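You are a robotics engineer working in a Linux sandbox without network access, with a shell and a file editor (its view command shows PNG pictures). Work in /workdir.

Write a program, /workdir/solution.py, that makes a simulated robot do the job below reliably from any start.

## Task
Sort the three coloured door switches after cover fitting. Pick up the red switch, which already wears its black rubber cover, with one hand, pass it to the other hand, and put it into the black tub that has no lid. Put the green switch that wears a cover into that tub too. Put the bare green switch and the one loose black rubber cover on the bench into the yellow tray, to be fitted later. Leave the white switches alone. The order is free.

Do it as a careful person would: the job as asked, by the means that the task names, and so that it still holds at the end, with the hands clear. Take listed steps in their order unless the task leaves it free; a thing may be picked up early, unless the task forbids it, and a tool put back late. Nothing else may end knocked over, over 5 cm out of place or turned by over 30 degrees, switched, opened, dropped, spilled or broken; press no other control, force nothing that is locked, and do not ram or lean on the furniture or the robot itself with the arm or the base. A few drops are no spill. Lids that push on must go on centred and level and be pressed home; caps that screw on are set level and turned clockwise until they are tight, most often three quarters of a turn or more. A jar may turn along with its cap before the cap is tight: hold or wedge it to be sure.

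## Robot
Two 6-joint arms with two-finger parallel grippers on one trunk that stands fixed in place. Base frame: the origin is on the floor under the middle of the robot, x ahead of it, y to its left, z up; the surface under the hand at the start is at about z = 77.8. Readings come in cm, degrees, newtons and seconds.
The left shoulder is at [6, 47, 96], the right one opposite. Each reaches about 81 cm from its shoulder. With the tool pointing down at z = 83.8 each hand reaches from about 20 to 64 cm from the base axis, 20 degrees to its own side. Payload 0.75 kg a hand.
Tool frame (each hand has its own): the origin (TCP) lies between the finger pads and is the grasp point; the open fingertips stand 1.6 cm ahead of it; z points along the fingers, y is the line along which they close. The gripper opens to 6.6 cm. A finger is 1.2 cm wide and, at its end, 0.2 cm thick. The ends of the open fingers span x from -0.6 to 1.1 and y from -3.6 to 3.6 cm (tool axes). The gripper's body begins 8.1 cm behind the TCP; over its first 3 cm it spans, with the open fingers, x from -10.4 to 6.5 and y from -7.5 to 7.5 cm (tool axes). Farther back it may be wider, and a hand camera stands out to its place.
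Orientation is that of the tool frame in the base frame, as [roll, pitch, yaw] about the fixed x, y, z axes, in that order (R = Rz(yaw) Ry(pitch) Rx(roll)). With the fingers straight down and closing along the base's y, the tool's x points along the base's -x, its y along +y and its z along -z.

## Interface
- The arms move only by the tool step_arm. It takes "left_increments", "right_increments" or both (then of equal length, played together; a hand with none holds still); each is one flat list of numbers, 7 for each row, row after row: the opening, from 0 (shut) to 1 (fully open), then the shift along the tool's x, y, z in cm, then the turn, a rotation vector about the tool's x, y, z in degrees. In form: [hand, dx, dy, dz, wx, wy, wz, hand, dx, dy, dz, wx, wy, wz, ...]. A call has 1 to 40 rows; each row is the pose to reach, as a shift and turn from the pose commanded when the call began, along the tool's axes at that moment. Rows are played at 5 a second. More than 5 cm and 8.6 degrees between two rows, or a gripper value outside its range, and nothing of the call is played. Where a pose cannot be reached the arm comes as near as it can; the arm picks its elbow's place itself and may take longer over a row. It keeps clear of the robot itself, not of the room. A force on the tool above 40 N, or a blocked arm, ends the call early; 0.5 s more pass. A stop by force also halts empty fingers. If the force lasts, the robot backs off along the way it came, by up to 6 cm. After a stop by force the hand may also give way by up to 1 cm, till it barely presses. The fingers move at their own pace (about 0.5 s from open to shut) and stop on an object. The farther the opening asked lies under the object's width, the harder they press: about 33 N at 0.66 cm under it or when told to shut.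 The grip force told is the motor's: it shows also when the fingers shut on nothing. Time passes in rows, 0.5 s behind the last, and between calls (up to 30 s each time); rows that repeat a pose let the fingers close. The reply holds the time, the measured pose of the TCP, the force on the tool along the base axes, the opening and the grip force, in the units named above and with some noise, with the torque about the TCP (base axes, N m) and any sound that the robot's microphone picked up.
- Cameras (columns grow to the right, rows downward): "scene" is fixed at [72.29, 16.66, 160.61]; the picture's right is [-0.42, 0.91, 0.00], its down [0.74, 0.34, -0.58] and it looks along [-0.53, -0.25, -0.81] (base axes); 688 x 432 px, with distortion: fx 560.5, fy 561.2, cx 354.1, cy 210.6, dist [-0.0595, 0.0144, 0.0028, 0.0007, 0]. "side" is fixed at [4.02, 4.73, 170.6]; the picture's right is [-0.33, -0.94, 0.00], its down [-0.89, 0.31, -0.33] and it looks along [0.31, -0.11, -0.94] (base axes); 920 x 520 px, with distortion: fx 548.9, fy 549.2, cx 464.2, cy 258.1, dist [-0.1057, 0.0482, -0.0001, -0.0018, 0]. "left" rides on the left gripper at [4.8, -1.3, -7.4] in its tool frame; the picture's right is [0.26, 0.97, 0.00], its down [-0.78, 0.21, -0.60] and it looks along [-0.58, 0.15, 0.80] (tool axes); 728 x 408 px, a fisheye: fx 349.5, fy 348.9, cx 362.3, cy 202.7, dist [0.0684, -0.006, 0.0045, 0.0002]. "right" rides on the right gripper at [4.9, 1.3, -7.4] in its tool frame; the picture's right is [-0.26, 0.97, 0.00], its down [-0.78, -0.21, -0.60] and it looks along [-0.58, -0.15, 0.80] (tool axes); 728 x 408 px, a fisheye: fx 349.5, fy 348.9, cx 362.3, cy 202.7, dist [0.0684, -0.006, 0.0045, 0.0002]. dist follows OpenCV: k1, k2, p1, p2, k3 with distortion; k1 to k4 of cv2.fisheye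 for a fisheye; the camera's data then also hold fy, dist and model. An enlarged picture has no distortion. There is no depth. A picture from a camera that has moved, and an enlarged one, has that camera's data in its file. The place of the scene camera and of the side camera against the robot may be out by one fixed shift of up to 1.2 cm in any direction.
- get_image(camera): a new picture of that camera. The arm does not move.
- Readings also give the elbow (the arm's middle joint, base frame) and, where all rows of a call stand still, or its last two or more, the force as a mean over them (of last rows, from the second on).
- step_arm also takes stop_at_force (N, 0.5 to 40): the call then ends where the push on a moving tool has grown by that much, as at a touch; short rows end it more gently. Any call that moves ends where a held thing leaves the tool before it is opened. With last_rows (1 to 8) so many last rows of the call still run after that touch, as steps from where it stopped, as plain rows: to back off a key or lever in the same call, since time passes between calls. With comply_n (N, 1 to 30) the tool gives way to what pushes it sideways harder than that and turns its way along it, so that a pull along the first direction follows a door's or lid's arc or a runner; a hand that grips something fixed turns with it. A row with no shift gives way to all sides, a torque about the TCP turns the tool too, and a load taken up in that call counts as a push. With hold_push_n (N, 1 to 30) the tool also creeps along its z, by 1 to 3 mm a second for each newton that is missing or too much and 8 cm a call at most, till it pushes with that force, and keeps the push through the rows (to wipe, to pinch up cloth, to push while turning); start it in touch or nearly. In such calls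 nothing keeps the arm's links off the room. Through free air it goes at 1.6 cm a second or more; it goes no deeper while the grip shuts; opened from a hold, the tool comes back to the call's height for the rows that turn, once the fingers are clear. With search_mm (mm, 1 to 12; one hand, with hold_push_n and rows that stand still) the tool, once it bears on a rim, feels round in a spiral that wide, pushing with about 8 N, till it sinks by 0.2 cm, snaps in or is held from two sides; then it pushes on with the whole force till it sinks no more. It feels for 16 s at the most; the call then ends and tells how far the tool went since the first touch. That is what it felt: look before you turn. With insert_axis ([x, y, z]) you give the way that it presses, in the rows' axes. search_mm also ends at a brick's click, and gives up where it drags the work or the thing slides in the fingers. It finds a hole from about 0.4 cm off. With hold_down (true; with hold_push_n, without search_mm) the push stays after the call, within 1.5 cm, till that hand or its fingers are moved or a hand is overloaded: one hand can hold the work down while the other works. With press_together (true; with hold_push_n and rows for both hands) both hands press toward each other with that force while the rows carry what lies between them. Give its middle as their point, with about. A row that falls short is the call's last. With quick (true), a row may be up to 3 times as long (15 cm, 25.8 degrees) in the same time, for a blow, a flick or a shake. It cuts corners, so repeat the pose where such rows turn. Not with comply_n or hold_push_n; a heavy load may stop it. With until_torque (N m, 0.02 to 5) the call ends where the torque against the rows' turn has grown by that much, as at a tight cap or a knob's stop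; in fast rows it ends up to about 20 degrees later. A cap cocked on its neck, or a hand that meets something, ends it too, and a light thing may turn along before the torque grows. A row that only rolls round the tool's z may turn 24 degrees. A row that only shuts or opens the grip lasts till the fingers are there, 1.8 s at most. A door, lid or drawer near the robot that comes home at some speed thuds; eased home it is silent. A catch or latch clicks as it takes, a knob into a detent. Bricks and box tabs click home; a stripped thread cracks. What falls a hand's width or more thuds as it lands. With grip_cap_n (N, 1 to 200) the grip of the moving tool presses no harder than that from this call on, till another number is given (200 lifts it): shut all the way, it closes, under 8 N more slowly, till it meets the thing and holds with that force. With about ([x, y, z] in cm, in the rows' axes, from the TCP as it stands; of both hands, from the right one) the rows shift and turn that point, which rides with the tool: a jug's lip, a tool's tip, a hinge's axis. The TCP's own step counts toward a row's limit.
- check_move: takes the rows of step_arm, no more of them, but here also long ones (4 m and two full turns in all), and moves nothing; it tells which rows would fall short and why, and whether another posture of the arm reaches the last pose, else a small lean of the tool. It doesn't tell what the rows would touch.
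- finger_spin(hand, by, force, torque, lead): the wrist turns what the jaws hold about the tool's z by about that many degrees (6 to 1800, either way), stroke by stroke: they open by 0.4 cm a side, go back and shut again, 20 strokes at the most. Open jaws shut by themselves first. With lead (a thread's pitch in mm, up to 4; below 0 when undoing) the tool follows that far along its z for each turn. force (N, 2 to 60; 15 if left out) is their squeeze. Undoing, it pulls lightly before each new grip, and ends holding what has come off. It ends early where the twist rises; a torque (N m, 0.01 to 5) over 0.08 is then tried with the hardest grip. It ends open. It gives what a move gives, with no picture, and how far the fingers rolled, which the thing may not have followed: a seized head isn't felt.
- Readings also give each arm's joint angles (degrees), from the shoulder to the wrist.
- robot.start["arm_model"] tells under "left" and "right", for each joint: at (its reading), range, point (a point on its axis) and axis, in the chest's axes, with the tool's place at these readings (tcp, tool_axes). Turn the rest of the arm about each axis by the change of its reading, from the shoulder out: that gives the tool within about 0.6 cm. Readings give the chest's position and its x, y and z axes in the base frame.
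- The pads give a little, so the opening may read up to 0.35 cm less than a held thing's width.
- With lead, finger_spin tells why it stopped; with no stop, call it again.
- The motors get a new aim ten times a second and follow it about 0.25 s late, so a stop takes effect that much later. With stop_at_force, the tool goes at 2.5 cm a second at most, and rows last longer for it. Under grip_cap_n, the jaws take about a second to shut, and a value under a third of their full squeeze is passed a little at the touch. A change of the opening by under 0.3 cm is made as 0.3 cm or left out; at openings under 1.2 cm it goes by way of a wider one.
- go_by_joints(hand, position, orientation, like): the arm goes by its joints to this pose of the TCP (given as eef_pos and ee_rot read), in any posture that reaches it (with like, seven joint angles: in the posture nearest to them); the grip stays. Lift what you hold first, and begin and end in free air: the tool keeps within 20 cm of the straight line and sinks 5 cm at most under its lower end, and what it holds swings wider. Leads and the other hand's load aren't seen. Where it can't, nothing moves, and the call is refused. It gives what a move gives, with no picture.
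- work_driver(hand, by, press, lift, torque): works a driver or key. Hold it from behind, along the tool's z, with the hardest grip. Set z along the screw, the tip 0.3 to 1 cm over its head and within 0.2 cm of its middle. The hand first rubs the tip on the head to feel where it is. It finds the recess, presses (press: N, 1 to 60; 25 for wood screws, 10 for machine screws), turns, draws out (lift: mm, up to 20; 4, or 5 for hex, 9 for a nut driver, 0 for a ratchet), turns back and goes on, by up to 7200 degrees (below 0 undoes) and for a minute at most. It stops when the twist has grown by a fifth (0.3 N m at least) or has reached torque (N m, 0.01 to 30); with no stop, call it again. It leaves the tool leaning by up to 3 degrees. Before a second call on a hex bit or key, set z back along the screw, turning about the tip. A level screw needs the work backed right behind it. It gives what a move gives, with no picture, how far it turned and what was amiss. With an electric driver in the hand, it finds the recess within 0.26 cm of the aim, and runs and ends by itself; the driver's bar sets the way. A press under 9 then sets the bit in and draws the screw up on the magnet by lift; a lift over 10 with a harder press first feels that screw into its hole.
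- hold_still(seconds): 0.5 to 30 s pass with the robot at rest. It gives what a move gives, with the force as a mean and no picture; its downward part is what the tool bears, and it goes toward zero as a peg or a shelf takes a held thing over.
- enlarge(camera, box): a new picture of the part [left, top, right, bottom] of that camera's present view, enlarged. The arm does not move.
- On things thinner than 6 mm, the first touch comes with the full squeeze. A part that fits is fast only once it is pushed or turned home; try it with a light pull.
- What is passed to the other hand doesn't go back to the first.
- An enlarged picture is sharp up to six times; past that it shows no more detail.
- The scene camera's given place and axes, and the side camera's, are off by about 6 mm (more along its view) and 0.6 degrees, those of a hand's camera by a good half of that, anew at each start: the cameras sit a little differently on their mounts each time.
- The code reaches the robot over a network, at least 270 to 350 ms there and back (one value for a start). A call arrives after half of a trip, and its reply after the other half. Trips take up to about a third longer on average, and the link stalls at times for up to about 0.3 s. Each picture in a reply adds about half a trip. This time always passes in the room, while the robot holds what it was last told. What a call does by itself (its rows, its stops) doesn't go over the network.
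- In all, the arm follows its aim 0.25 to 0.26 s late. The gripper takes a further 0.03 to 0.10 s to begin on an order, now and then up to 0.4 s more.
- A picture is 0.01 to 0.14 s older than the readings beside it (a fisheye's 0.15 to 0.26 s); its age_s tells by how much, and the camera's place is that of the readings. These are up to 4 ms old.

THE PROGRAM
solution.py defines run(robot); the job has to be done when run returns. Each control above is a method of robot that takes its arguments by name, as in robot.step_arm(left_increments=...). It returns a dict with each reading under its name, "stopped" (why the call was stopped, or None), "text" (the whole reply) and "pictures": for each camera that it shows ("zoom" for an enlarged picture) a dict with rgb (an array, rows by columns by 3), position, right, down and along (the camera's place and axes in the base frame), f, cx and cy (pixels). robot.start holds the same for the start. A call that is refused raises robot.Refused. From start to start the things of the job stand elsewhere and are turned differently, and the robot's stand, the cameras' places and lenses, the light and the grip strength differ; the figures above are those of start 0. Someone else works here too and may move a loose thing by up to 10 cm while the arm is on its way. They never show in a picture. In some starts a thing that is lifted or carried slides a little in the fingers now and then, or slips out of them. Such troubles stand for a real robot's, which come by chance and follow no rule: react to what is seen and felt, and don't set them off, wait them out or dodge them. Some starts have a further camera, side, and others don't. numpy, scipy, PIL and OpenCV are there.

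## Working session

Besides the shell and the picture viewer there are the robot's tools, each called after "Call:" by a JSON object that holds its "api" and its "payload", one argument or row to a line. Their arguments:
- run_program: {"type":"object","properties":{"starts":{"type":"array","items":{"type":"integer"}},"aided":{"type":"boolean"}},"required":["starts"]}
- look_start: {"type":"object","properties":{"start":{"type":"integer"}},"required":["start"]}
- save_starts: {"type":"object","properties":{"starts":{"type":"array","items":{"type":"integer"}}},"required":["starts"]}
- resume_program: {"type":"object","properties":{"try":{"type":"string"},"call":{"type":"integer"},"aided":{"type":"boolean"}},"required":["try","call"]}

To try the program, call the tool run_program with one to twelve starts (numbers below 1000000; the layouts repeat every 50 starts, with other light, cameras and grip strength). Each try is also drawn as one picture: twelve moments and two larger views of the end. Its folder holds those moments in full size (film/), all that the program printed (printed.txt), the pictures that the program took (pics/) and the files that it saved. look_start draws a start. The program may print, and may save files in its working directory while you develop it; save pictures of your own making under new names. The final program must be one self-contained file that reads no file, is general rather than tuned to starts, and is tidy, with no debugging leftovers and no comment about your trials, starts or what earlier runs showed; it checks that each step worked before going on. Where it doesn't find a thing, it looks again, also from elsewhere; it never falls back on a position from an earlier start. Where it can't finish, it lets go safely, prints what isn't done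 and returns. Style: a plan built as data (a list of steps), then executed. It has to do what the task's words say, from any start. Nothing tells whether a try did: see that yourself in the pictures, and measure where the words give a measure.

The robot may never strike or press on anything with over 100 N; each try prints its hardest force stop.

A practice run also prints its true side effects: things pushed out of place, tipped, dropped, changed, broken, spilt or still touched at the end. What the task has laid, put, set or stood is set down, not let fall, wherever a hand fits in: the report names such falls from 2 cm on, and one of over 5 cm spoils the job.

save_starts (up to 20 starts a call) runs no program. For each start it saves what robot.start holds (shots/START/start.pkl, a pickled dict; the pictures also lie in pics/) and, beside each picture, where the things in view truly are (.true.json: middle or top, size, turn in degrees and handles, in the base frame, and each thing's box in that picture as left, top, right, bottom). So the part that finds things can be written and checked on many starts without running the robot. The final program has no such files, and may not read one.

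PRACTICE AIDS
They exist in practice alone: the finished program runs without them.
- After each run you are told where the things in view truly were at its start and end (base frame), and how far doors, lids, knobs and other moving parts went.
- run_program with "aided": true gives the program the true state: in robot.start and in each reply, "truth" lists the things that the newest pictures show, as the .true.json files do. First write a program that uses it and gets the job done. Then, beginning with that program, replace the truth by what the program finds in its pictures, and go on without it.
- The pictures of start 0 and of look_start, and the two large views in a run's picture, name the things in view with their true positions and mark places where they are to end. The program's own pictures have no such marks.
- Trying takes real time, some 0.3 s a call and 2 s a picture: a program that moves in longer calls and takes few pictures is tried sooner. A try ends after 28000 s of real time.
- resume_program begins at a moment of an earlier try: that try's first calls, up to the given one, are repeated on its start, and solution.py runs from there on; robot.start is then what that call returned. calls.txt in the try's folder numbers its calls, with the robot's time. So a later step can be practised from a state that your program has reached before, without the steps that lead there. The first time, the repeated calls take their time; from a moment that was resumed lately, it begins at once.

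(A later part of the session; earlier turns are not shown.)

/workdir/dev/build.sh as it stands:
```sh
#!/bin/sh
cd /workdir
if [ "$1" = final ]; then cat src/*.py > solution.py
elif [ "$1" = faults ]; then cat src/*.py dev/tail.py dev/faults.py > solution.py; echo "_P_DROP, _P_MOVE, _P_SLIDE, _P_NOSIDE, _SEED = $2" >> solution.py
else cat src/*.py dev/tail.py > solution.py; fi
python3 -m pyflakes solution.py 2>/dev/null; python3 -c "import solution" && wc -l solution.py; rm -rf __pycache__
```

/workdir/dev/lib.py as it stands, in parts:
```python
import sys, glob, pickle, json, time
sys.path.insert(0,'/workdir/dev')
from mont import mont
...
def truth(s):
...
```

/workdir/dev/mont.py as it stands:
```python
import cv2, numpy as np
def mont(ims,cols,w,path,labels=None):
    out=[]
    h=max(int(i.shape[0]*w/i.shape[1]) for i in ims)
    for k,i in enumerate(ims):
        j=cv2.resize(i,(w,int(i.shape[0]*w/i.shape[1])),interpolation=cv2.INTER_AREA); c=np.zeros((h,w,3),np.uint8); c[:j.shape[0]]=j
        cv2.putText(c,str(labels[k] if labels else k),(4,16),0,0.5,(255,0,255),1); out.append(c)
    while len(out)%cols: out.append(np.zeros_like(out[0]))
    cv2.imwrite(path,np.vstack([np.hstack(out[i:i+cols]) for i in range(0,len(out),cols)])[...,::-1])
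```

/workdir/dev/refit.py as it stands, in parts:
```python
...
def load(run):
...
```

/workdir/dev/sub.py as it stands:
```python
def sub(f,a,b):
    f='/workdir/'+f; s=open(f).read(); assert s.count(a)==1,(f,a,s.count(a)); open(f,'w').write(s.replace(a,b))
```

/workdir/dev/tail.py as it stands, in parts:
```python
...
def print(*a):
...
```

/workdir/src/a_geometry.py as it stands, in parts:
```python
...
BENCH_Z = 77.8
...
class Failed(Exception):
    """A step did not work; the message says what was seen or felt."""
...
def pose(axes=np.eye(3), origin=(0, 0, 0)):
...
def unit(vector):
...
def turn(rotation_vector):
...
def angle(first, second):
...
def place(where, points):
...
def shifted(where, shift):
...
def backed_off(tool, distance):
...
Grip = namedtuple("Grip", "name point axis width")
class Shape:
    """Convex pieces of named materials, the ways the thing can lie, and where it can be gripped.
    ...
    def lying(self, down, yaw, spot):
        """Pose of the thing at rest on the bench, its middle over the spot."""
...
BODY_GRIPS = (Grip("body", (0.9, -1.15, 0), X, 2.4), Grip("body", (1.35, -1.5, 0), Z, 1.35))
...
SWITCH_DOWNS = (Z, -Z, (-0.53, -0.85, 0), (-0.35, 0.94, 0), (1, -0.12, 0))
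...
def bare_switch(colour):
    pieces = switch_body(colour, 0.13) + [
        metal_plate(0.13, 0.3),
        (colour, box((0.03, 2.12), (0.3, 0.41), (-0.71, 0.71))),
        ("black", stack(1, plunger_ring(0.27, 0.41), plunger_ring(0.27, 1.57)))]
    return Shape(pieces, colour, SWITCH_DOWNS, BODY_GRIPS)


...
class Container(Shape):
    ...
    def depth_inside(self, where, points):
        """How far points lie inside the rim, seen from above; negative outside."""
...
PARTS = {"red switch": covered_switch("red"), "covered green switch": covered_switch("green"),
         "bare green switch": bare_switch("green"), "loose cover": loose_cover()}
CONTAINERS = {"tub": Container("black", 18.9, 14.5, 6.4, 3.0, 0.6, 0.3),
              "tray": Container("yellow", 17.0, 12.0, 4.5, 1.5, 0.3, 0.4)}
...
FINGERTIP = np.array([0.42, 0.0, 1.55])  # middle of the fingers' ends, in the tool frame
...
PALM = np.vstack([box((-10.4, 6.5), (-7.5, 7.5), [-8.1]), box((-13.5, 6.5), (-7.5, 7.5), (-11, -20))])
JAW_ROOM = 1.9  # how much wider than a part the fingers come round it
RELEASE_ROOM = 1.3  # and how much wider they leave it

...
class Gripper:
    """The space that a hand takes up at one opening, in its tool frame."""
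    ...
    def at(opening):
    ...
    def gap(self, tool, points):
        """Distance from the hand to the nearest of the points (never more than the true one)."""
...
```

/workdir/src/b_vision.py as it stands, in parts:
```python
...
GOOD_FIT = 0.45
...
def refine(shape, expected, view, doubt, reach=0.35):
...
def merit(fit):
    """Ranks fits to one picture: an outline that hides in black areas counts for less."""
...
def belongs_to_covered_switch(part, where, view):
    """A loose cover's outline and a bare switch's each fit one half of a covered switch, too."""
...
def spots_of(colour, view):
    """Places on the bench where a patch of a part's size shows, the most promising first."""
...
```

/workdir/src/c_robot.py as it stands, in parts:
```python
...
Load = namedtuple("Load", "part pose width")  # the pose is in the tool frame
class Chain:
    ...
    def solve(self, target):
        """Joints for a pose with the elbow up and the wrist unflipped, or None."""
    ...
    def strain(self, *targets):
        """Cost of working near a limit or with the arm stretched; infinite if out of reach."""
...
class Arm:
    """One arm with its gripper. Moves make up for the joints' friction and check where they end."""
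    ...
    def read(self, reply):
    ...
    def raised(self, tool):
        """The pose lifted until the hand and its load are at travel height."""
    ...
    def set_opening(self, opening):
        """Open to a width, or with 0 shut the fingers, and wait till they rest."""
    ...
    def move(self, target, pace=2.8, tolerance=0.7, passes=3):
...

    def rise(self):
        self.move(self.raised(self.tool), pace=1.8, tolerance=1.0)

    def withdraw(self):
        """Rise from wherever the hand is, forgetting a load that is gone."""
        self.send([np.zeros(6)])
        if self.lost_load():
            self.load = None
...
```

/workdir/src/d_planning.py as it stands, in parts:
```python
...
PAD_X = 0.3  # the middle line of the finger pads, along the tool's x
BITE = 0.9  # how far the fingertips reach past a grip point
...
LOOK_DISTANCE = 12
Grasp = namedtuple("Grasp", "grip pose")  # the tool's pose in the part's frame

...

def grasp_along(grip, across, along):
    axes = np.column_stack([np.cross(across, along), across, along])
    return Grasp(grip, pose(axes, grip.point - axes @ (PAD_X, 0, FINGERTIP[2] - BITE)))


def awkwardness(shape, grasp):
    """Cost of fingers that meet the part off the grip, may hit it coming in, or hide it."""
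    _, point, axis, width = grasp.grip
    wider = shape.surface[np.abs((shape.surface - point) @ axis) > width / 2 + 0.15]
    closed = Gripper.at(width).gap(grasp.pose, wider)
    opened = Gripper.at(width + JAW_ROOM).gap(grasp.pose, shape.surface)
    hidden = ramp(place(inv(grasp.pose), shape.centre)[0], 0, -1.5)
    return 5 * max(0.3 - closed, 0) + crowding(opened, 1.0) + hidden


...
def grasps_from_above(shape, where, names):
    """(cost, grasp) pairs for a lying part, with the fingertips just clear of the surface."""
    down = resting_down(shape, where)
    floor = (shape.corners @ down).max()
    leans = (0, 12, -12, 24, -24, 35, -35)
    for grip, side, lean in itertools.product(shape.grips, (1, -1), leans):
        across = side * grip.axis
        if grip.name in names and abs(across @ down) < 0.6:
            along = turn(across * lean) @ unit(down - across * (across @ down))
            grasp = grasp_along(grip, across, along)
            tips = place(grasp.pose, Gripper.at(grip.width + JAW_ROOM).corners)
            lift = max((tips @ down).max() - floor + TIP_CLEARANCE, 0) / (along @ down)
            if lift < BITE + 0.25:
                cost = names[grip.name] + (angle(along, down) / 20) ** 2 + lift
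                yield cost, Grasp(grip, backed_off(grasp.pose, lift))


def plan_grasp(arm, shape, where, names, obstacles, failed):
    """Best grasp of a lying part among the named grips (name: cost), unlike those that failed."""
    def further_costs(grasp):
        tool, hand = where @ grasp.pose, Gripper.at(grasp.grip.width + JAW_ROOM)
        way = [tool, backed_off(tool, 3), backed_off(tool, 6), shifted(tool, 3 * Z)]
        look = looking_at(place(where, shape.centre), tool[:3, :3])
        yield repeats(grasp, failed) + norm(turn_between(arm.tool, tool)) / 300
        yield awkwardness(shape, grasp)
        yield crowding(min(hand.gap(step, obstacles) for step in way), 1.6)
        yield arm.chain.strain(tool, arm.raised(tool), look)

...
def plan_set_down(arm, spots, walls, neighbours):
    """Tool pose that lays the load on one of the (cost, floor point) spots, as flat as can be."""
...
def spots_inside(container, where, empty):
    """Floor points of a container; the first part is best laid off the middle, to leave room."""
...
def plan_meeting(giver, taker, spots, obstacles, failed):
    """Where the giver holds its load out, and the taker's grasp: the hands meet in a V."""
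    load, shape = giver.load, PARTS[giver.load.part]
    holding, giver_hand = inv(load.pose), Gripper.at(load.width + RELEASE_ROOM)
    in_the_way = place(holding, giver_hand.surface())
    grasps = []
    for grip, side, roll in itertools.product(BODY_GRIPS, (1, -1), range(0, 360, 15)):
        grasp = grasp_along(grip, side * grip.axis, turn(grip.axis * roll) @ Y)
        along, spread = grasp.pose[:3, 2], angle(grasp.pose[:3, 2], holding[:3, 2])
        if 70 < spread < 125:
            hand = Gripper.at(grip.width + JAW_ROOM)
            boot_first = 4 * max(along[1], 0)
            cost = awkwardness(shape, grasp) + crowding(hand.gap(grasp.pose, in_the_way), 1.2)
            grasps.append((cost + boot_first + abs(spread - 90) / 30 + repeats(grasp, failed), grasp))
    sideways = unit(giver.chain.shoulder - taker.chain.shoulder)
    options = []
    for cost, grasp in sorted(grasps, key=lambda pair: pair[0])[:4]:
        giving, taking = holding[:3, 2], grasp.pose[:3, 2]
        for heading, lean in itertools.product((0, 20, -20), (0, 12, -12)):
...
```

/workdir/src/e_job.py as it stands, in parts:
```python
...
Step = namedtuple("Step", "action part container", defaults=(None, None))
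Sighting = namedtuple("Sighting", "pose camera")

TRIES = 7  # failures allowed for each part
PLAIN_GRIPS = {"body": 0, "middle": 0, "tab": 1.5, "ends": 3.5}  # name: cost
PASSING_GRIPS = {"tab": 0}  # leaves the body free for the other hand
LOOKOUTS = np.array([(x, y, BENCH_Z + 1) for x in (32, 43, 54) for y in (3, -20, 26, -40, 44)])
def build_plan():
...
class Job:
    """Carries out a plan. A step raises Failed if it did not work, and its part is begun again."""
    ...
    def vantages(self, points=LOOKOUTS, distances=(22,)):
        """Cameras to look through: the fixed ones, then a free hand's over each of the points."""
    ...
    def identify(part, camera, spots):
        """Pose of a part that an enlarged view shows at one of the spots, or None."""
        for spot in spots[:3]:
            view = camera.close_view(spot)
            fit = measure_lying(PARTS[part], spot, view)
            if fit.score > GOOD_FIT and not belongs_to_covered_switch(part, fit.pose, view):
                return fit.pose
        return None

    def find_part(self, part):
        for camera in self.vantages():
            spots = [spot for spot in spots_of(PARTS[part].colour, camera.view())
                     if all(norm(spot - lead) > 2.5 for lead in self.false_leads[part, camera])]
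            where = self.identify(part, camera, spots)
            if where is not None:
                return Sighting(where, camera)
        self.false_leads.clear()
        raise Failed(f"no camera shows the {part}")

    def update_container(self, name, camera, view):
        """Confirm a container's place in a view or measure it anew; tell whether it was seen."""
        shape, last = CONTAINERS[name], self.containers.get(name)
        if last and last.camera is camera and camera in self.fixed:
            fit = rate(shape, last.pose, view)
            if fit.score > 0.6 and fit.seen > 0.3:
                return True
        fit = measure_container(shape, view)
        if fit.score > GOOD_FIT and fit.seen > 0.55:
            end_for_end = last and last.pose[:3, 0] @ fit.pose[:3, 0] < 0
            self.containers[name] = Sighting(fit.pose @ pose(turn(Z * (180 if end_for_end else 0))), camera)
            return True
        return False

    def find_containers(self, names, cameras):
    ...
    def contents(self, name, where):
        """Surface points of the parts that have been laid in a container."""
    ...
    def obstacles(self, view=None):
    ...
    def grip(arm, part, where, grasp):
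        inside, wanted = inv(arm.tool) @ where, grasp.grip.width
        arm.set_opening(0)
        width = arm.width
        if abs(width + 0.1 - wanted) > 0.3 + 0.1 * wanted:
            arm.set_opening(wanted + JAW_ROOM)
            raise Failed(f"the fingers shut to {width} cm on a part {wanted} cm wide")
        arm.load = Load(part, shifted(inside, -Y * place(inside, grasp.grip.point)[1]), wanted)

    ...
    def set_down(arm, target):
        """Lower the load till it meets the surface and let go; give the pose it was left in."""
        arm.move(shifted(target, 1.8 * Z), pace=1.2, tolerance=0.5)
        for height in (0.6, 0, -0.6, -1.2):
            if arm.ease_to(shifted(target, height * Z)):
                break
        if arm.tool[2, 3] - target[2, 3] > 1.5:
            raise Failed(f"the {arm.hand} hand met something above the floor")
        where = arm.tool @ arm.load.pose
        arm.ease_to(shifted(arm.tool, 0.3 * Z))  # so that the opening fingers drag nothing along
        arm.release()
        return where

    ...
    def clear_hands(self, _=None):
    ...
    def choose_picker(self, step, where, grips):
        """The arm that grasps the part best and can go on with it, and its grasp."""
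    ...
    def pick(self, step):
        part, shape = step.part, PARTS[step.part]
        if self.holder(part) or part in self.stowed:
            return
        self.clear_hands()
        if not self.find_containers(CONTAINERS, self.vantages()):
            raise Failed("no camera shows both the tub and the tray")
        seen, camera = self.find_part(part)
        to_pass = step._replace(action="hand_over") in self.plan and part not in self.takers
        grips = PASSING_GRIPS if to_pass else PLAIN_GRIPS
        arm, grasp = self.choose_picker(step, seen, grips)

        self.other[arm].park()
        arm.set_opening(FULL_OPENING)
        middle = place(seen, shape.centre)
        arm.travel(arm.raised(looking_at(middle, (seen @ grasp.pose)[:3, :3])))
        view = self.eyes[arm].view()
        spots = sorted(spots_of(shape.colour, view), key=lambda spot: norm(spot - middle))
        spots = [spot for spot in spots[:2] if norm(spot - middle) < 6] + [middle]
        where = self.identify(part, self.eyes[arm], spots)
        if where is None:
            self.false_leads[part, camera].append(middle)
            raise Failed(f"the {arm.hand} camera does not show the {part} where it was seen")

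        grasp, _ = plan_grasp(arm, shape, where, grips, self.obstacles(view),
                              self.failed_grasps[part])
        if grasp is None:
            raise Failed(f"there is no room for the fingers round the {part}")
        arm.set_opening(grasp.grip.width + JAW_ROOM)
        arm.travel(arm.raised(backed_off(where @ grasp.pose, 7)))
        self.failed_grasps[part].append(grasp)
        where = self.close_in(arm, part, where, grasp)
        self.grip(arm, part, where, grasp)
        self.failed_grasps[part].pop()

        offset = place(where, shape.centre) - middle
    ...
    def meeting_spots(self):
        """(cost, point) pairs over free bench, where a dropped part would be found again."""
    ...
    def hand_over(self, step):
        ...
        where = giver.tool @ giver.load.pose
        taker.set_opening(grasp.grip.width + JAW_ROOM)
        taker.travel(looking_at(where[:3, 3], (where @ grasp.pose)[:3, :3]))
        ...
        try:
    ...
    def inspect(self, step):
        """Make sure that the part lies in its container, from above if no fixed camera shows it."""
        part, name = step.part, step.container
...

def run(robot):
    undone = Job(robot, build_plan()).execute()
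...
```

View /workdir/view/a.png

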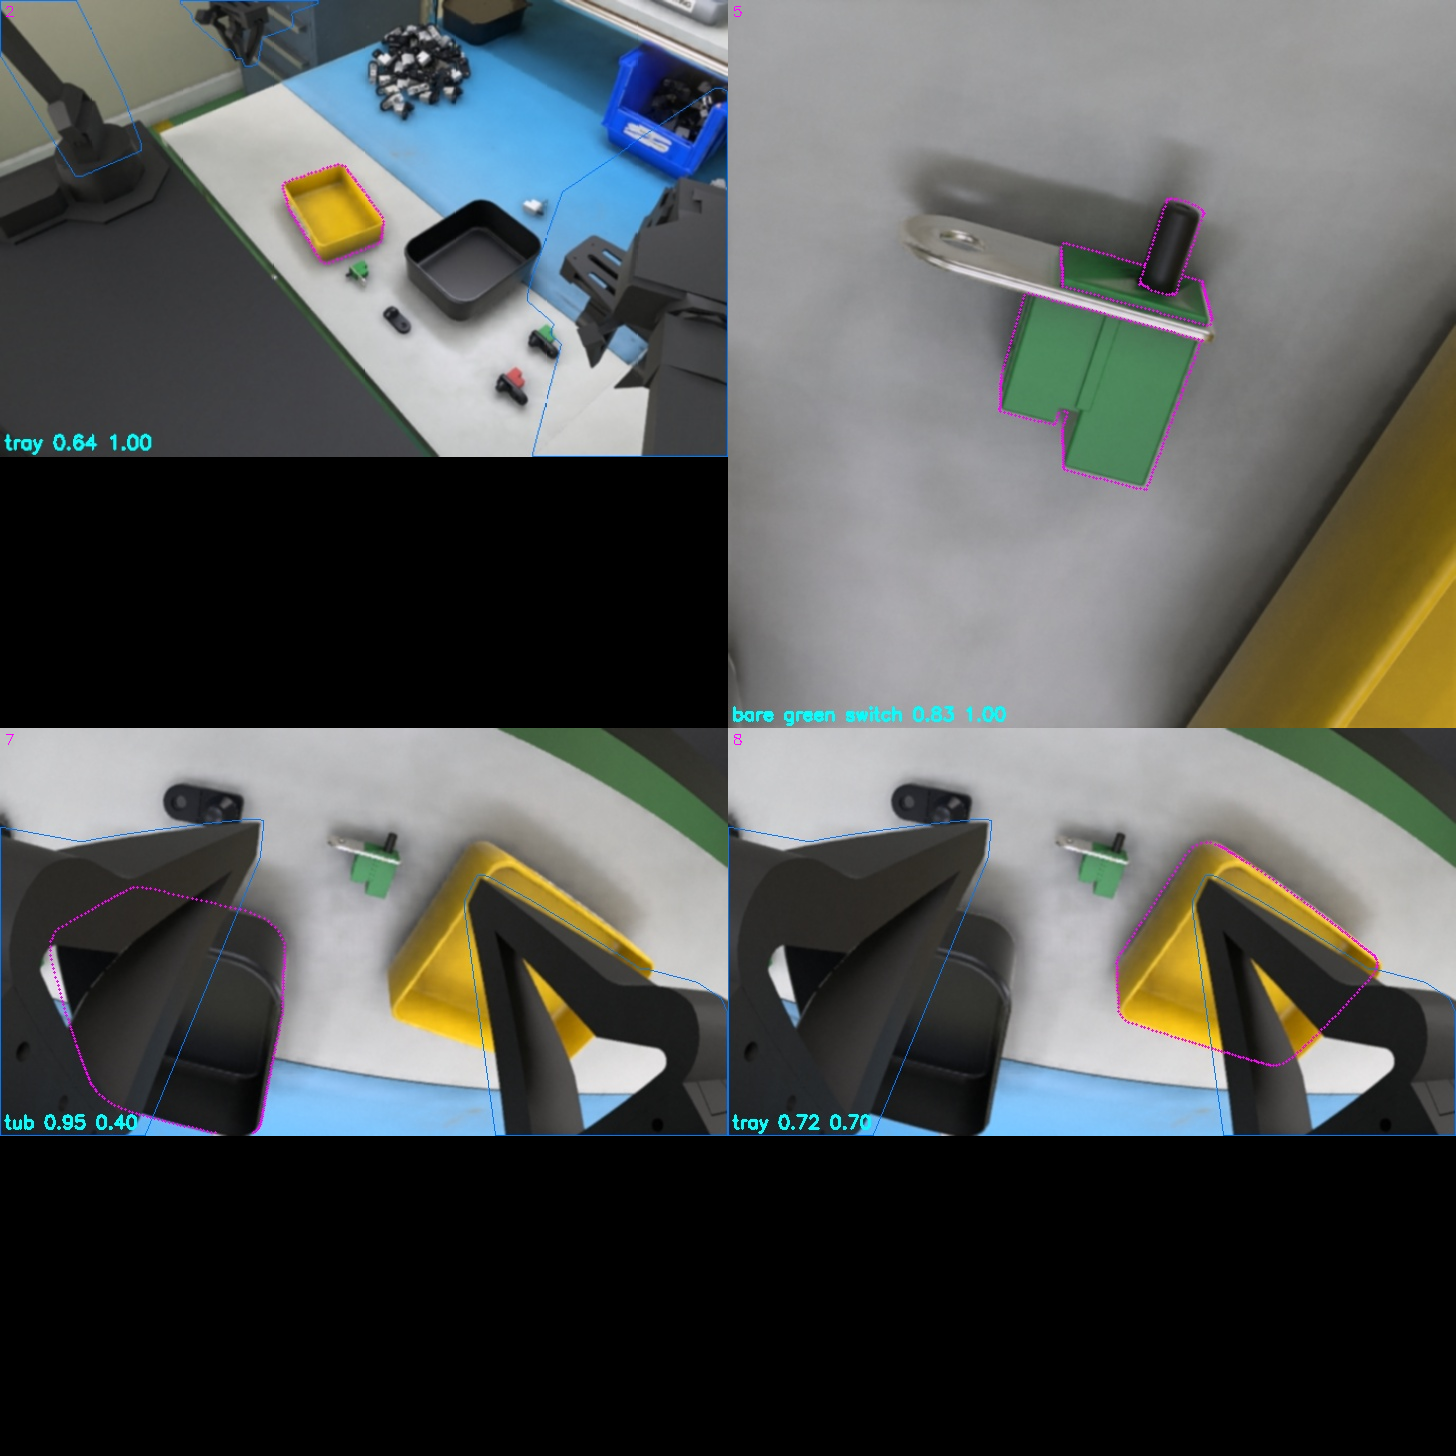

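```bash
cd /workdir && cat > /tmp/e.py <<'E'
import sys; sys.path.insert(0,'/workdir/dev')
from sub import sub
sub('src/a_geometry.py','''    return Shape(pieces, colour, SWITCH_DOWNS, BODY_GRIPS)
''','''    socket_grip = Grip("socket", (-0.2, -0.68, 0), Y, 2.15)
    return Shape(pieces, colour, SWITCH_DOWNS, BODY_GRIPS + (socket_grip,))
''')
sub('src/a_geometry.py','''JAW_ROOM = 1.9  # how much wider than a part the fingers come round it
''','''JAW_ROOMS = (1.9, 1.2)  # how much wider than a part the fingers come round it: freely, by a wall
''')
sub('src/d_planning.py','''Grasp = namedtuple("Grasp", "grip pose")  # the tool's pose in the part's frame''',
'''Grasp = namedtuple("Grasp", "grip pose opening")  # the pose is the tool's, in the part's frame''')
sub('src/d_planning.py','''def grasp_along(grip, across, along):
    axes = np.column_stack([np.cross(across, along), across, along])
    return Grasp(grip, pose(axes, grip.point - axes @ (PAD_X, 0, FINGERTIP[2] - BITE)))
''','''def grasp_along(grip, across, along, room=JAW_ROOMS[0]):
    axes = np.column_stack([np.cross(across, along), across, along])
    origin = grip.point - axes @ (PAD_X, 0, FINGERTIP[2] - BITE)
    return Grasp(grip, pose(axes, origin), grip.width + room)
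''')
sub('src/d_planning.py','Gripper.at(width + JAW_ROOM).gap(grasp.pose, shape.surface)','Gripper.at(grasp.opening).gap(grasp.pose, shape.surface)')
sub('src/d_planning.py','''    for grip, side, lean in itertools.product(shape.grips, (1, -1), leans):''','''    for grip, side, lean, room in itertools.product(shape.grips, (1, -1), leans, JAW_ROOMS):''')
sub('src/d_planning.py','''            grasp = grasp_along(grip, across, along)
            tips = place(grasp.pose, Gripper.at(grip.width + JAW_ROOM).corners)''','''            grasp = grasp_along(grip, across, along, room)
            tips = place(grasp.pose, Gripper.at(grasp.opening).corners)''')
sub('src/d_planning.py','yield cost, Grasp(grip, backed_off(grasp.pose, lift))','yield cost, grasp._replace(pose=backed_off(grasp.pose, lift))')
sub('src/d_planning.py','Gripper.at(grasp.grip.width + JAW_ROOM)\n','Gripper.at(grasp.opening)\n')
sub('src/d_planning.py','yield arm.chain.strain(tool, arm.raised(tool), look)','yield arm.chain.strain(tool, shifted(arm.raised(tool), Z), look)')
sub('src/d_planning.py','hand = Gripper.at(grip.width + JAW_ROOM)','hand = Gripper.at(grasp.opening)')
sub('src/e_job.py','arm.set_opening(wanted + JAW_ROOM)','arm.set_opening(grasp.opening)')
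sub('src/e_job.py','arm.set_opening(grasp.grip.width + JAW_ROOM)','arm.set_opening(grasp.opening)')
sub('src/e_job.py','taker.set_opening(grasp.grip.width + JAW_ROOM)','taker.set_opening(grasp.opening)')
sub('src/e_job.py','"tab": 1.5, "ends": 3.5}','"tab": 1.5, "socket": 1.5, "ends": 3.5}')
sub('src/c_robot.py','''    def rise(self):
        self.move(self.raised(self.tool), pace=1.8, tolerance=1.0)
''','''    def rise(self):
        """Go up to travel height, drawing in toward the shoulder if straight up is out of reach."""
        above, inward = self.raised(self.tool), unit((self.chain.shoulder - self.tool[:3, 3]) * (1, 1, 0))
        ways = (shifted(above, distance * inward) for distance in (0, 1, 2, 4, 7))
        self.move(next((way for way in ways if self.chain.solve(way) is not None), above),
                  pace=1.8, tolerance=1.0)
''')
E
python3 /tmp/e.py
cat > dev/t8.py <<'E'
from lib import *
class R: pass
rng=np.random.default_rng(0)
mode=sys.argv[1]
tot=Counter()
for s in range(40):
    st=pickle.load(open(f'shots/{s}/start.pkl','rb')); th=truth(s)
    tub=[t for t in th if t['name']=='upper black tub'][0]; tray=[t for t in th if t['name']=='yellow rework tray'][0]
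    r=R(); r.start=st; L,Rt=Arm(r,'left'),Arm(r,'right'); L.tool=L.parking; Rt.tool=Rt.parking
    off=np.array([*(np.array(tub['centre'][:2])-(45.5,-4.1)),0])
    C={'tub':pose(np.eye(3),(*tub['centre'][:2],BENCH_Z)),'tray':pose(turn(Z*tray['yaw']),(*tray['centre'][:2],BENCH_Z))}
    obst=np.vstack([place(C[n],CONTAINERS[n].surface) for n in C]); tree=cKDTree(obst[:,:2])
    line=f'{s} '
    for name,spot,down,names in (('bare green switch',(31.2,5.6),-Z,PLAIN_GRIPS),('loose cover',(30,-4.4),-Y,PLAIN_GRIPS),('covered green switch',(44.8,-21.4),-Z,PLAIN_GRIPS),('red switch',(35.8,-23.4),-Z,PASSING_GRIPS)):
        sh=PARTS[name]
        for k in range(1 if mode=='plain' else 4):
            while True:
                d=turn(Z*rng.uniform(0,360))@X*rng.uniform(3,10) if mode!='plain' else np.zeros(3)
                W=sh.lying(down,90+(rng.uniform(-180,180) if mode!='plain' else 0),np.r_[spot,0]+off+d)
                P=place(W,sh.surface); clear=tree.query(P[:,:2])[0].min()
                if mode=='plain' or (clear>0.5 and all(CONTAINERS[n].depth_inside(C[n],P).max()<0 for n in C) and P[:,0].min()>22): break
            res=[(plan_grasp(a,sh,W,names,obst,[]),a) for a in (L,Rt)]
            (g,c),a=min(res,key=lambda x:x[0][1])
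            tot[name,'n']+=1; tot[name,'none']+=g is None
            if g is None: print('   NONE',s,name,place(W,sh.centre),W[:3,0],f'clear {clear:.1f}')
            elif mode=='plain': line+=f'| {a.hand[0]} {g.grip.name} {g.opening-g.grip.width:.1f} c{c:.1f} gap{Gripper.at(g.opening).gap(W@g.pose,obst):.1f} '
            else: tot[name,'hard']+=c>8
    if mode=='plain': print(line)
print(tot)
E
python3 dev/t8.py plain & python3 dev/t8.py moved > /tmp/moved.txt; wait; cat /tmp/moved.txt
```

```text
0 | l body 1.9 c2.7 gap1.6 | r middle 1.9 c1.6 gap1.1 | r body 1.9 c2.9 gap2.1 | r tab 1.9 c2.3 gap8.1 
1 | l body 1.9 c2.7 gap2.4 | l middle 1.9 c1.6 gap1.1 | r tab 1.9 c3.8 gap6.2 | r tab 1.9 c2.3 gap8.1 
2 | l body 1.9 c2.7 gap2.4 | l middle 1.9 c1.6 gap1.1 | r tab 1.9 c3.8 gap6.2 | r tab 1.9 c2.3 gap8.1 
3 | l body 1.9 c2.7 gap2.4 | l middle 1.9 c1.9 gap1.0 | r body 1.9 c3.7 gap2.1 | r tab 1.9 c2.3 gap8.1 
4 | l body 1.9 c2.7 gap2.4 | r middle 1.9 c1.6 gap1.1 | r body 1.9 c2.9 gap2.1 | r tab 1.9 c2.3 gap8.1 
5 | l body 1.9 c2.7 gap2.4 | l middle 1.9 c1.9 gap1.2 | r tab 1.9 c3.8 gap6.2 | r tab 1.9 c2.3 gap8.1 
6 | l body 1.9 c2.7 gap2.4 | l middle 1.9 c1.9 gap1.0 | r body 1.9 c3.7 gap2.1 | r tab 1.9 c2.3 gap8.1 
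7 | l body 1.9 c2.7 gap2.4 | l middle 1.9 c1.9 gap1.0 | r body 1.9 c3.7 gap2.1 | r tab 1.9 c2.3 gap8.1 
8 | l body 1.9 c2.7 gap2.4 | l middle 1.9 c1.6 gap1.1 | r tab 1.9 c3.8 gap6.2 | r tab 1.9 c2.3 gap8.1 
9 | l body 1.9 c2.7 gap2.4 | l middle 1.9 c1.9 gap1.0 | r body 1.9 c3.7 gap2.1 | r tab 1.9 c2.3 gap8.1 
10 | l body 1.9 c2.7 gap2.4 | l middle 1.9 c1.6 gap1.1 | r tab 1.9 c3.8 gap6.2 | r tab 1.9 c2.3 gap8.1 
11 | l body 1.9 c2.7 gap2.4 | l middle 1.9 c1.9 gap1.0 | r body 1.9 c3.7 gap2.1 | r tab 1.9 c2.3 gap8.1 
12 | l body 1.9 c2.7 gap2.4 | l middle 1.9 c1.9 gap1.0 | r body 1.9 c3.7 gap2.1 | r tab 1.9 c2.3 gap8.1 
13 | l body 1.2 c2.8 gap0.9 | l middle 1.9 c1.9 gap1.2 | r tab 1.9 c3.8 gap6.2 | r tab 1.9 c2.3 gap8.1 
14 | l body 1.9 c2.7 gap2.4 | r middle 1.9 c1.6 gap1.1 | r body 1.9 c2.9 gap2.1 | r tab 1.9 c2.3 gap8.1 
15 | l body 1.9 c2.7 gap2.4 | l middle 1.9 c1.9 gap1.0 | r body 1.9 c3.7 gap2.1 | r tab 1.9 c2.3 gap8.1 
16 | l body 1.9 c4.2 gap0.7 | l middle 1.9 c1.6 gap1.1 | r tab 1.9 c3.8 gap6.2 | r tab 1.9 c2.3 gap8.1 
17 | l body 1.9 c2.7 gap2.4 | r middle 1.9 c1.6 gap1.1 | r body 1.9 c2.9 gap2.1 | r tab 1.9 c2.3 gap8.1 
18 | l body 1.9 c2.7 gap2.2 | r middle 1.9 c1.6 gap1.1 | r body 1.9 c2.9 gap2.1 | r tab 1.9 c2.3 gap8.1 
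19 | l body 1.9 c2.7 gap2.4 | l middle 1.9 c1.9 gap1.0 | r body 1.9 c3.7 gap2.1 | r tab 1.9 c2.3 gap8.1 
20 | l body 1.9 c2.7 gap2.4 | l middle 1.9 c1.6 gap1.1 | r tab 1.9 c3.8 gap6.2 | r tab 1.9 c2.3 gap8.1 
21 | l body 1.9 c2.7 gap2.4 | l middle 1.9 c1.9 gap1.0 | r body 1.9 c3.7 gap2.1 | r tab 1.9 c2.3 gap8.1 
22 | l body 1.9 c3.2 gap0.8 | l middle 1.9 c1.9 gap1.0 | r body 1.9 c3.7 gap2.1 | r tab 1.9 c2.3 gap8.1 
23 | l body 1.9 c2.7 gap2.4 | l middle 1.9 c1.9 gap1.0 | r body 1.9 c3.7 gap2.1 | r tab 1.9 c2.3 gap8.1 
24 | l body 1.9 c2.7 gap1.7 | l middle 1.9 c1.9 gap1.0 | r body 1.9 c3.7 gap2.1 | r tab 1.9 c2.3 gap8.1 
25 | l body 1.9 c2.7 gap2.4 | l middle 1.9 c1.9 gap1.0 | r body 1.9 c3.7 gap2.1 | r tab 1.9 c2.3 gap8.1 
26 | l body 1.9 c2.7 gap2.4 | r middle 1.9 c1.6 gap1.1 | r body 1.9 c2.9 gap2.1 | r tab 1.9 c2.3 gap8.1 
27 | l body 1.9 c2.7 gap2.0 | l middle 1.9 c1.9 gap1.2 | r tab 1.9 c3.8 gap6.2 | r tab 1.9 c2.3 gap8.1 
28 | l body 1.9 c2.7 gap2.4 | r middle 1.9 c1.6 gap1.1 | r body 1.9 c2.9 gap2.1 | r tab 1.9 c2.3 gap8.1 
29 | l body 1.9 c2.7 gap2.4 | r middle 1.9 c1.6 gap1.1 | r body 1.9 c2.9 gap2.1 | r tab 1.9 c2.3 gap8.1 
30 | l body 1.2 c3.9 gap0.7 | r middle 1.9 c1.6 gap1.1 | r body 1.9 c2.9 gap2.1 | r tab 1.9 c2.3 gap8.1 
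31 | l body 1.9 c2.7 gap2.4 | l middle 1.9 c1.9 gap1.0 | r body 1.9 c3.7 gap2.1 | r tab 1.9 c2.3 gap8.1 
32 | l body 1.9 c2.7 gap2.4 | l middle 1.9 c1.6 gap1.1 | r tab 1.9 c3.8 gap6.2 | r tab 1.9 c2.3 gap8.1 
33 | l body 1.9 c2.7 gap2.4 | r middle 1.9 c1.6 gap1.1 | r body 1.9 c2.9 gap2.1 | r tab 1.9 c2.3 gap8.1 
34 | l body 1.9 c2.7 gap2.4 | l middle 1.9 c1.6 gap1.1 | r tab 1.9 c3.8 gap6.2 | r tab 1.9 c2.3 gap8.1 
35 | l socket 1.9 c5.0 gap1.6 | l middle 1.9 c1.9 gap1.0 | r body 1.9 c3.7 gap2.1 | r tab 1.9 c2.3 gap8.1 
36 | l body 1.9 c2.7 gap2.4 | l middle 1.9 c1.9 gap1.0 | r body 1.9 c3.7 gap2.1 | r tab 1.9 c2.3 gap8.1 
37 | l body 1.9 c2.7 gap2.4 | l middle 1.9 c1.6 gap1.1 | r tab 1.9 c3.8 gap6.2 | r tab 1.9 c2.3 gap8.1 
38 | l body 1.9 c2.7 gap2.4 | l middle 1.9 c1.9 gap1.2 | r tab 1.9 c3.8 gap6.2 | r tab 1.9 c2.3 gap8.1 
39 | l body 1.9 c2.7 gap2.4 | l middle 1.9 c1.6 gap1.1 | r tab 1.9 c3.8 gap6.2 | r tab 1.9 c2.3 gap8.1 
Counter({('bare green switch', 'n'): 40, ('loose cover', 'n'): 40, ('covered green switch', 'n'): 40, ('red switch', 'n'): 40, ('bare green switch', 'none'): 0, ('loose cover', 'none'): 0, ('covered green switch', 'none'): 0, ('red switch', 'none'): 0})
   NONE 0 red switch [ 36.41 -14.28  78.91] [ 0.36 -0.93  0.  ] clear 1.3
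   NONE 1 covered green switch [52.66 -9.35 78.91] [-0.66  0.75  0.  ] clear 5.1
   NONE 18 bare green switch [40.43  5.71 78.65] [0.86 0.51 0.  ] clear 1.2
   NONE 18 covered green switch [ 45.35 -14.6   78.91] [-0.7  -0.72  0.  ] clear 1.6
   NONE 22 bare green switch [39.25 10.41 78.65] [0.85 0.53 0.  ] clear 1.0
   NONE 23 covered green switch [ 48.22 -10.72  78.91] [-0.26 -0.97  0.  ] clear 2.0
   NONE 26 covered green switch [ 43.57 -14.68  78.91] [-0.95 -0.31  0.  ] clear 1.5
   NONE 36 covered green switch [37.99 -9.11 78.91] [-0.86 -0.51  0.  ] clear 1.6
Counter({('bare green switch', 'n'): 160, ('loose cover', 'n'): 160, ('covered green switch', 'n'): 160, ('red switch', 'n'): 160, ('covered green switch', 'none'): 5, ('covered green switch', 'hard'): np.int64(5), ('bare green switch', 'hard'): np.int64(4), ('bare green switch', 'none'): 2, ('red switch', 'none'): 1, ('loose cover', 'none'): 0, ('loose cover', 'hard'): np.int64(0), ('red switch', 'hard'): np.int64(0)})
```

```bash
cd /workdir && cat > dev/t9.py <<'E'
from lib import *
class R: pass
def desc(arm,T):
    q=arm.chain.solve(T); return f"{arm.hand[0]} tilt {angle(T[:3,2],-Z):.0f} q3 {q[2]:.0f}"
st=pickle.load(open(f'shots/1/start.pkl','rb'))
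for dx,dy in eval(sys.argv[1]):
    r=R(); r.start=st; r.Refused=KeyError; job=Job(r,build_plan()); L,Rt=job.arms; L.tool=L.parking; Rt.tool=Rt.parking
    off=np.array([dx,dy+5,0]); print('== tub',np.array([45.5,-4.1,0])+off)
    C={'tub':pose(np.eye(3),np.array([45.5,-4.1,BENCH_Z])+off),'tray':pose(turn(Z*30),(42,30+dy,BENCH_Z))}
    job.containers={n:Sighting(C[n],job.fixed[0]) for n in C}
    for name,spot,down,dest in (('bare green switch',(31.2,5.6),-Z,'tray'),('loose cover',(30,-4.4),-Y,'tray'),('covered green switch',(44.8,-21.4),-Z,'tub'),('red switch',(35.8,-23.4),-Z,'tub')):
      try:
        sh=PARTS[name]; W=sh.lying(down,90,np.r_[spot,0]+off)
        arm,g=job.choose_picker(Step('pick',name,dest),W,PASSING_GRIPS if name=='red switch' else PLAIN_GRIPS)
        line=f'{name:22} {g.grip.name} '+desc(arm,W@g.pose)
        arm.load=Load(name,inv(g.pose),g.grip.width); arm.tool=arm.raised(W@g.pose); job.origins[name]=np.r_[np.array(spot)+off[:2],BENCH_Z]
        if name=='red switch':
            o=job.other[arm]; (P,g2),c=plan_meeting(arm,o,job.meeting_spots(),job.obstacles(),[])
            line+=f' | meet {c:.1f} {P[:3,3]}'
            arm.load=None; arm.tool=arm.parking; arm=o; arm.load=Load(name,inv(g2.pose),g2.grip.width); arm.tool=P@g2.pose
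        cont=job.contents(dest,C[dest])
        T,c=plan_set_down(arm,spots_inside(CONTAINERS[dest],C[dest],not len(cont)),place(C[dest],CONTAINERS[dest].surface),cont)
        if T is None: line+=' NO PUT'
        else:
            P=T@arm.load.pose; job.stowed[name]=dest,inv(C[dest])@P
            line+=f' | put {c:.1f} {place(inv(C[dest])@P,sh.centre)} gap {Gripper.at(arm.load.width+1.3).gap(T,place(C[dest],CONTAINERS[dest].surface)):.1f} '+desc(arm,T)
        print(line); arm.load=None; arm.tool=arm.parking
      except Failed as e: print(name,'FAILED',e)
E
python3 dev/t9.py "[(5,-5),(5,5),(-5,0),(-5,5)]" > /tmp/a.txt & python3 dev/t9.py "[(0,10),(0,-10),(10,0),(-5,-5)]"; wait; cat /tmp/a.txt
```

```text
== tub [45.5 10.9  0. ]
bare green switch      body l tilt 0 q3 117 | put 2.5 [-3.    1.    1.72] gap 2.7 l tilt 12 q3 114
loose cover            middle l tilt 0 q3 100 | put 3.3 [ 3.   -0.    1.79] gap 2.6 l tilt 12 q3 121
covered green switch   tab r tilt 12 q3 75 | put 17.2 [-3.63 -1.62  2.68] gap 1.5 r tilt 34 q3 39
red switch             tab r tilt 12 q3 99 | meet 4.0 [29.8   0.   91.17] | put 4.2 [ 1.82 -1.63  2.75] gap 3.5 l tilt 12 q3 75
== tub [45.5 -9.1  0. ]
bare green switch      body l tilt 0 q3 71 | put 2.5 [-3.    1.    1.72] gap 2.7 l tilt 12 q3 95
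loose cover            middle l tilt 24 q3 69 | put 3.4 [ 3.   -1.    2.04] gap 2.5 l tilt 12 q3 101
covered green switch   body r tilt 12 q3 82 | put 3.8 [-1.82 -0.    1.62] gap 3.5 r tilt 0 q3 68
red switch             tab r tilt 12 q3 128 | meet 4.0 [29.8   0.   91.17] | put 18.3 [-3.63 -3.25  2.86] gap 1.4 l tilt 34 q3 40
== tub [55.5  0.9  0. ]
bare green switch      body l tilt 0 q3 77 | put 2.5 [-3.    1.    1.72] gap 2.7 l tilt 12 q3 108
loose cover            middle l tilt 12 q3 66 | put 3.3 [ 3.   -0.    1.73] gap 2.5 l tilt 12 q3 115
covered green switch   tab r tilt 24 q3 71 | put 10.6 [-3.63  0.    2.94] gap 1.5 r tilt 34 q3 60
red switch             tab r tilt 12 q3 94 | meet 4.3 [39.8   0.   91.17] | put 16.2 [-0.    1.63  2.86] gap 1.6 l tilt 34 q3 58
== tub [40.5 -4.1  0. ]
bare green switch      body l tilt 0 q3 93 | put 2.5 [-3.    1.    1.72] gap 2.7 l tilt 12 q3 102
loose cover            middle l tilt 12 q3 76 | put 3.4 [ 3.   -0.    2.27] gap 2.6 l tilt 12 q3 92
covered green switch   body r tilt 12 q3 88 | put 3.8 [-3.63 -0.    1.84] gap 2.0 r tilt 12 q3 79
red switch             tab r tilt 12 q3 132 | meet 4.2 [24.8   0.   91.17] | put 6.2 [1.82 1.63 2.89] gap 2.6 l tilt 24 q3 65
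== tub [50.5 -4.1  0. ]
bare green switch      body l tilt 0 q3 76 | put 2.5 [-3.    1.    1.72] gap 2.7 l tilt 12 q3 102
loose cover            middle l tilt 24 q3 75 | put 3.4 [ 3.   -1.    2.04] gap 2.5 l tilt 12 q3 108
covered green switch   tab r tilt 12 q3 88 | put 6.0 [-1.82 -0.    1.65] gap 1.9 r tilt 12 q3 62
red switch             tab r tilt 12 q3 112 | meet 4.1 [34.8   0.   91.17] | put 16.8 [-0.    1.63  2.86] gap 1.6 l tilt 34 q3 58
== tub [50.5  5.9  0. ]
bare green switch      body l tilt 0 q3 99 | put 2.5 [-3.    1.    1.72] gap 2.7 l tilt 12 q3 112
loose cover            middle l tilt 0 q3 79 | put 3.2 [ 3.   -0.    1.79] gap 2.6 l tilt 12 q3 119
covered green switch   tab r tilt 12 q3 70 | put 12.4 [-3.63 -0.    2.77] gap 1.4 r tilt 34 q3 56
red switch             tab r tilt 12 q3 98 | meet 4.1 [34.8   0.   91.17] | put 6.2 [1.82 1.63 2.89] gap 2.6 l tilt 24 q3 69
== tub [40.5  0.9  0. ]
bare green switch      body l tilt 0 q3 105 | put 2.5 [-3.    1.    1.72] gap 2.7 l tilt 12 q3 108
loose cover            middle l tilt 0 q3 78 | put 3.6 [ 3.   -0.    1.84] gap 2.2 l tilt 12 q3 99
covered green switch   body r tilt 12 q3 78 | put 4.3 [-3.63 -0.    1.41] gap 1.8 r tilt 12 q3 69
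red switch             tab r tilt 12 q3 125 | meet 4.2 [24.8   0.   91.17] | put 4.5 [ 1.82 -0.    2.72] gap 3.0 l tilt 12 q3 68
== tub [40.5  5.9  0. ]
bare green switch      body l tilt 0 q3 115 | put 2.5 [-3.    1.    1.72] gap 2.7 l tilt 12 q3 112
loose cover            middle l tilt 0 q3 93 | put 3.6 [ 3.   -0.    1.84] gap 2.2 l tilt 12 q3 104
covered green switch   body r tilt 12 q3 66 | put 7.7 [-3.63 -0.    2.1 ] gap 1.5 r tilt 24 q3 63
red switch             tab r tilt 12 q3 117 | meet 4.2 [24.8   0.   91.17] | put 4.2 [ 1.82 -1.62  2.71] gap 3.0 l tilt 12 q3 71
```

```bash
cd /workdir && cat > /tmp/e.py <<'E'
import sys; sys.path.insert(0,'/workdir/dev')
from sub import sub
sub('src/e_job.py','''            if fit.score > GOOD_FIT and not belongs_to_covered_switch(part, fit.pose, view):
''','''            if (merit(fit) > GOOD_FIT and norm(place(fit.pose, PARTS[part].centre) - spot) < SAME_SPOT
                    and not belongs_to_covered_switch(part, fit.pose, view)):
''')
sub('src/e_job.py','if all(norm(spot - lead) > 2.5 for lead','if all(norm(spot - lead) > SAME_SPOT for lead')
sub('src/e_job.py','''TRIES = 7  # failures allowed for each part
''','''TRIES = 7  # failures allowed for each part
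SAME_SPOT = 2.8  # sightings closer together than this are of one thing
''')
sub('src/e_job.py','''    def update_container(self, name, camera, view):''','''    def find_inside(self, part, name, near):
        """Rough pose of a part in a container's frame, or None; a hand looks in near a given point."""
        shape, container, last = PARTS[part], CONTAINERS[name], self.containers[name].pose
        for camera in self.vantages([place(last, near)], (16, 24)):
            view = camera.view()
            fit = refine(container, last, view, (2, 2, 5, 2, 2, 0.4), reach=2.0)
            where = fit.pose if fit.score > GOOD_FIT else last
            spots = [spot for spot in spots_of(shape.colour, view)
                     if container.depth_inside(where, spot) > 0.7]
            if spots and (shape.colour != "black" or self.identify(part, camera, spots) is not None):
                return inv(where) @ shape.lying(shape.downs[0], 0, spots[0])
        return None

    def update_container(self, name, camera, view):''')
s=open('/workdir/src/e_job.py').read()
a=s.index('        """Make sure that the part lies in its container'); b=s.index('def run(robot)')
s=s[:a]+'''        """Make sure that the part lies in its container."""
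        part, name = step.part, step.container
        self.clear_hands()
        self.find_containers([name], self.fixed)
        if self.find_inside(part, name, place(self.stowed[part][1], PARTS[part].centre)) is None:
            del self.stowed[part]
            raise Failed(f"the {part} is not seen in the {name}")


'''+s[b:]
open('/workdir/src/e_job.py','w').write(s)
sub('src/e_job.py','''        seen, camera = self.find_part(part)
        to_pass = step._replace(action="hand_over") in self.plan and part not in self.takers
''','''        to_pass = step._replace(action="hand_over") in self.plan and part not in self.takers
        if part in self.origins and not to_pass:
            inside = self.find_inside(part, step.container, Z)
            if inside is not None:
                print(f"the {part} has come to lie in the {step.container} and is left there")
                self.stowed[part] = step.container, inside
                return
        seen, camera = self.find_part(part)
''')
sub('src/e_job.py','if arm.tool[2, 3] - target[2, 3] > 1.5:','if arm.tool[2, 3] - target[2, 3] > 2:')
E
python3 /tmp/e.py; sh dev/build.sh faults "0.8, 0.3, 0.0, 0.5, 0"
```

```text
1618 solution.py
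```

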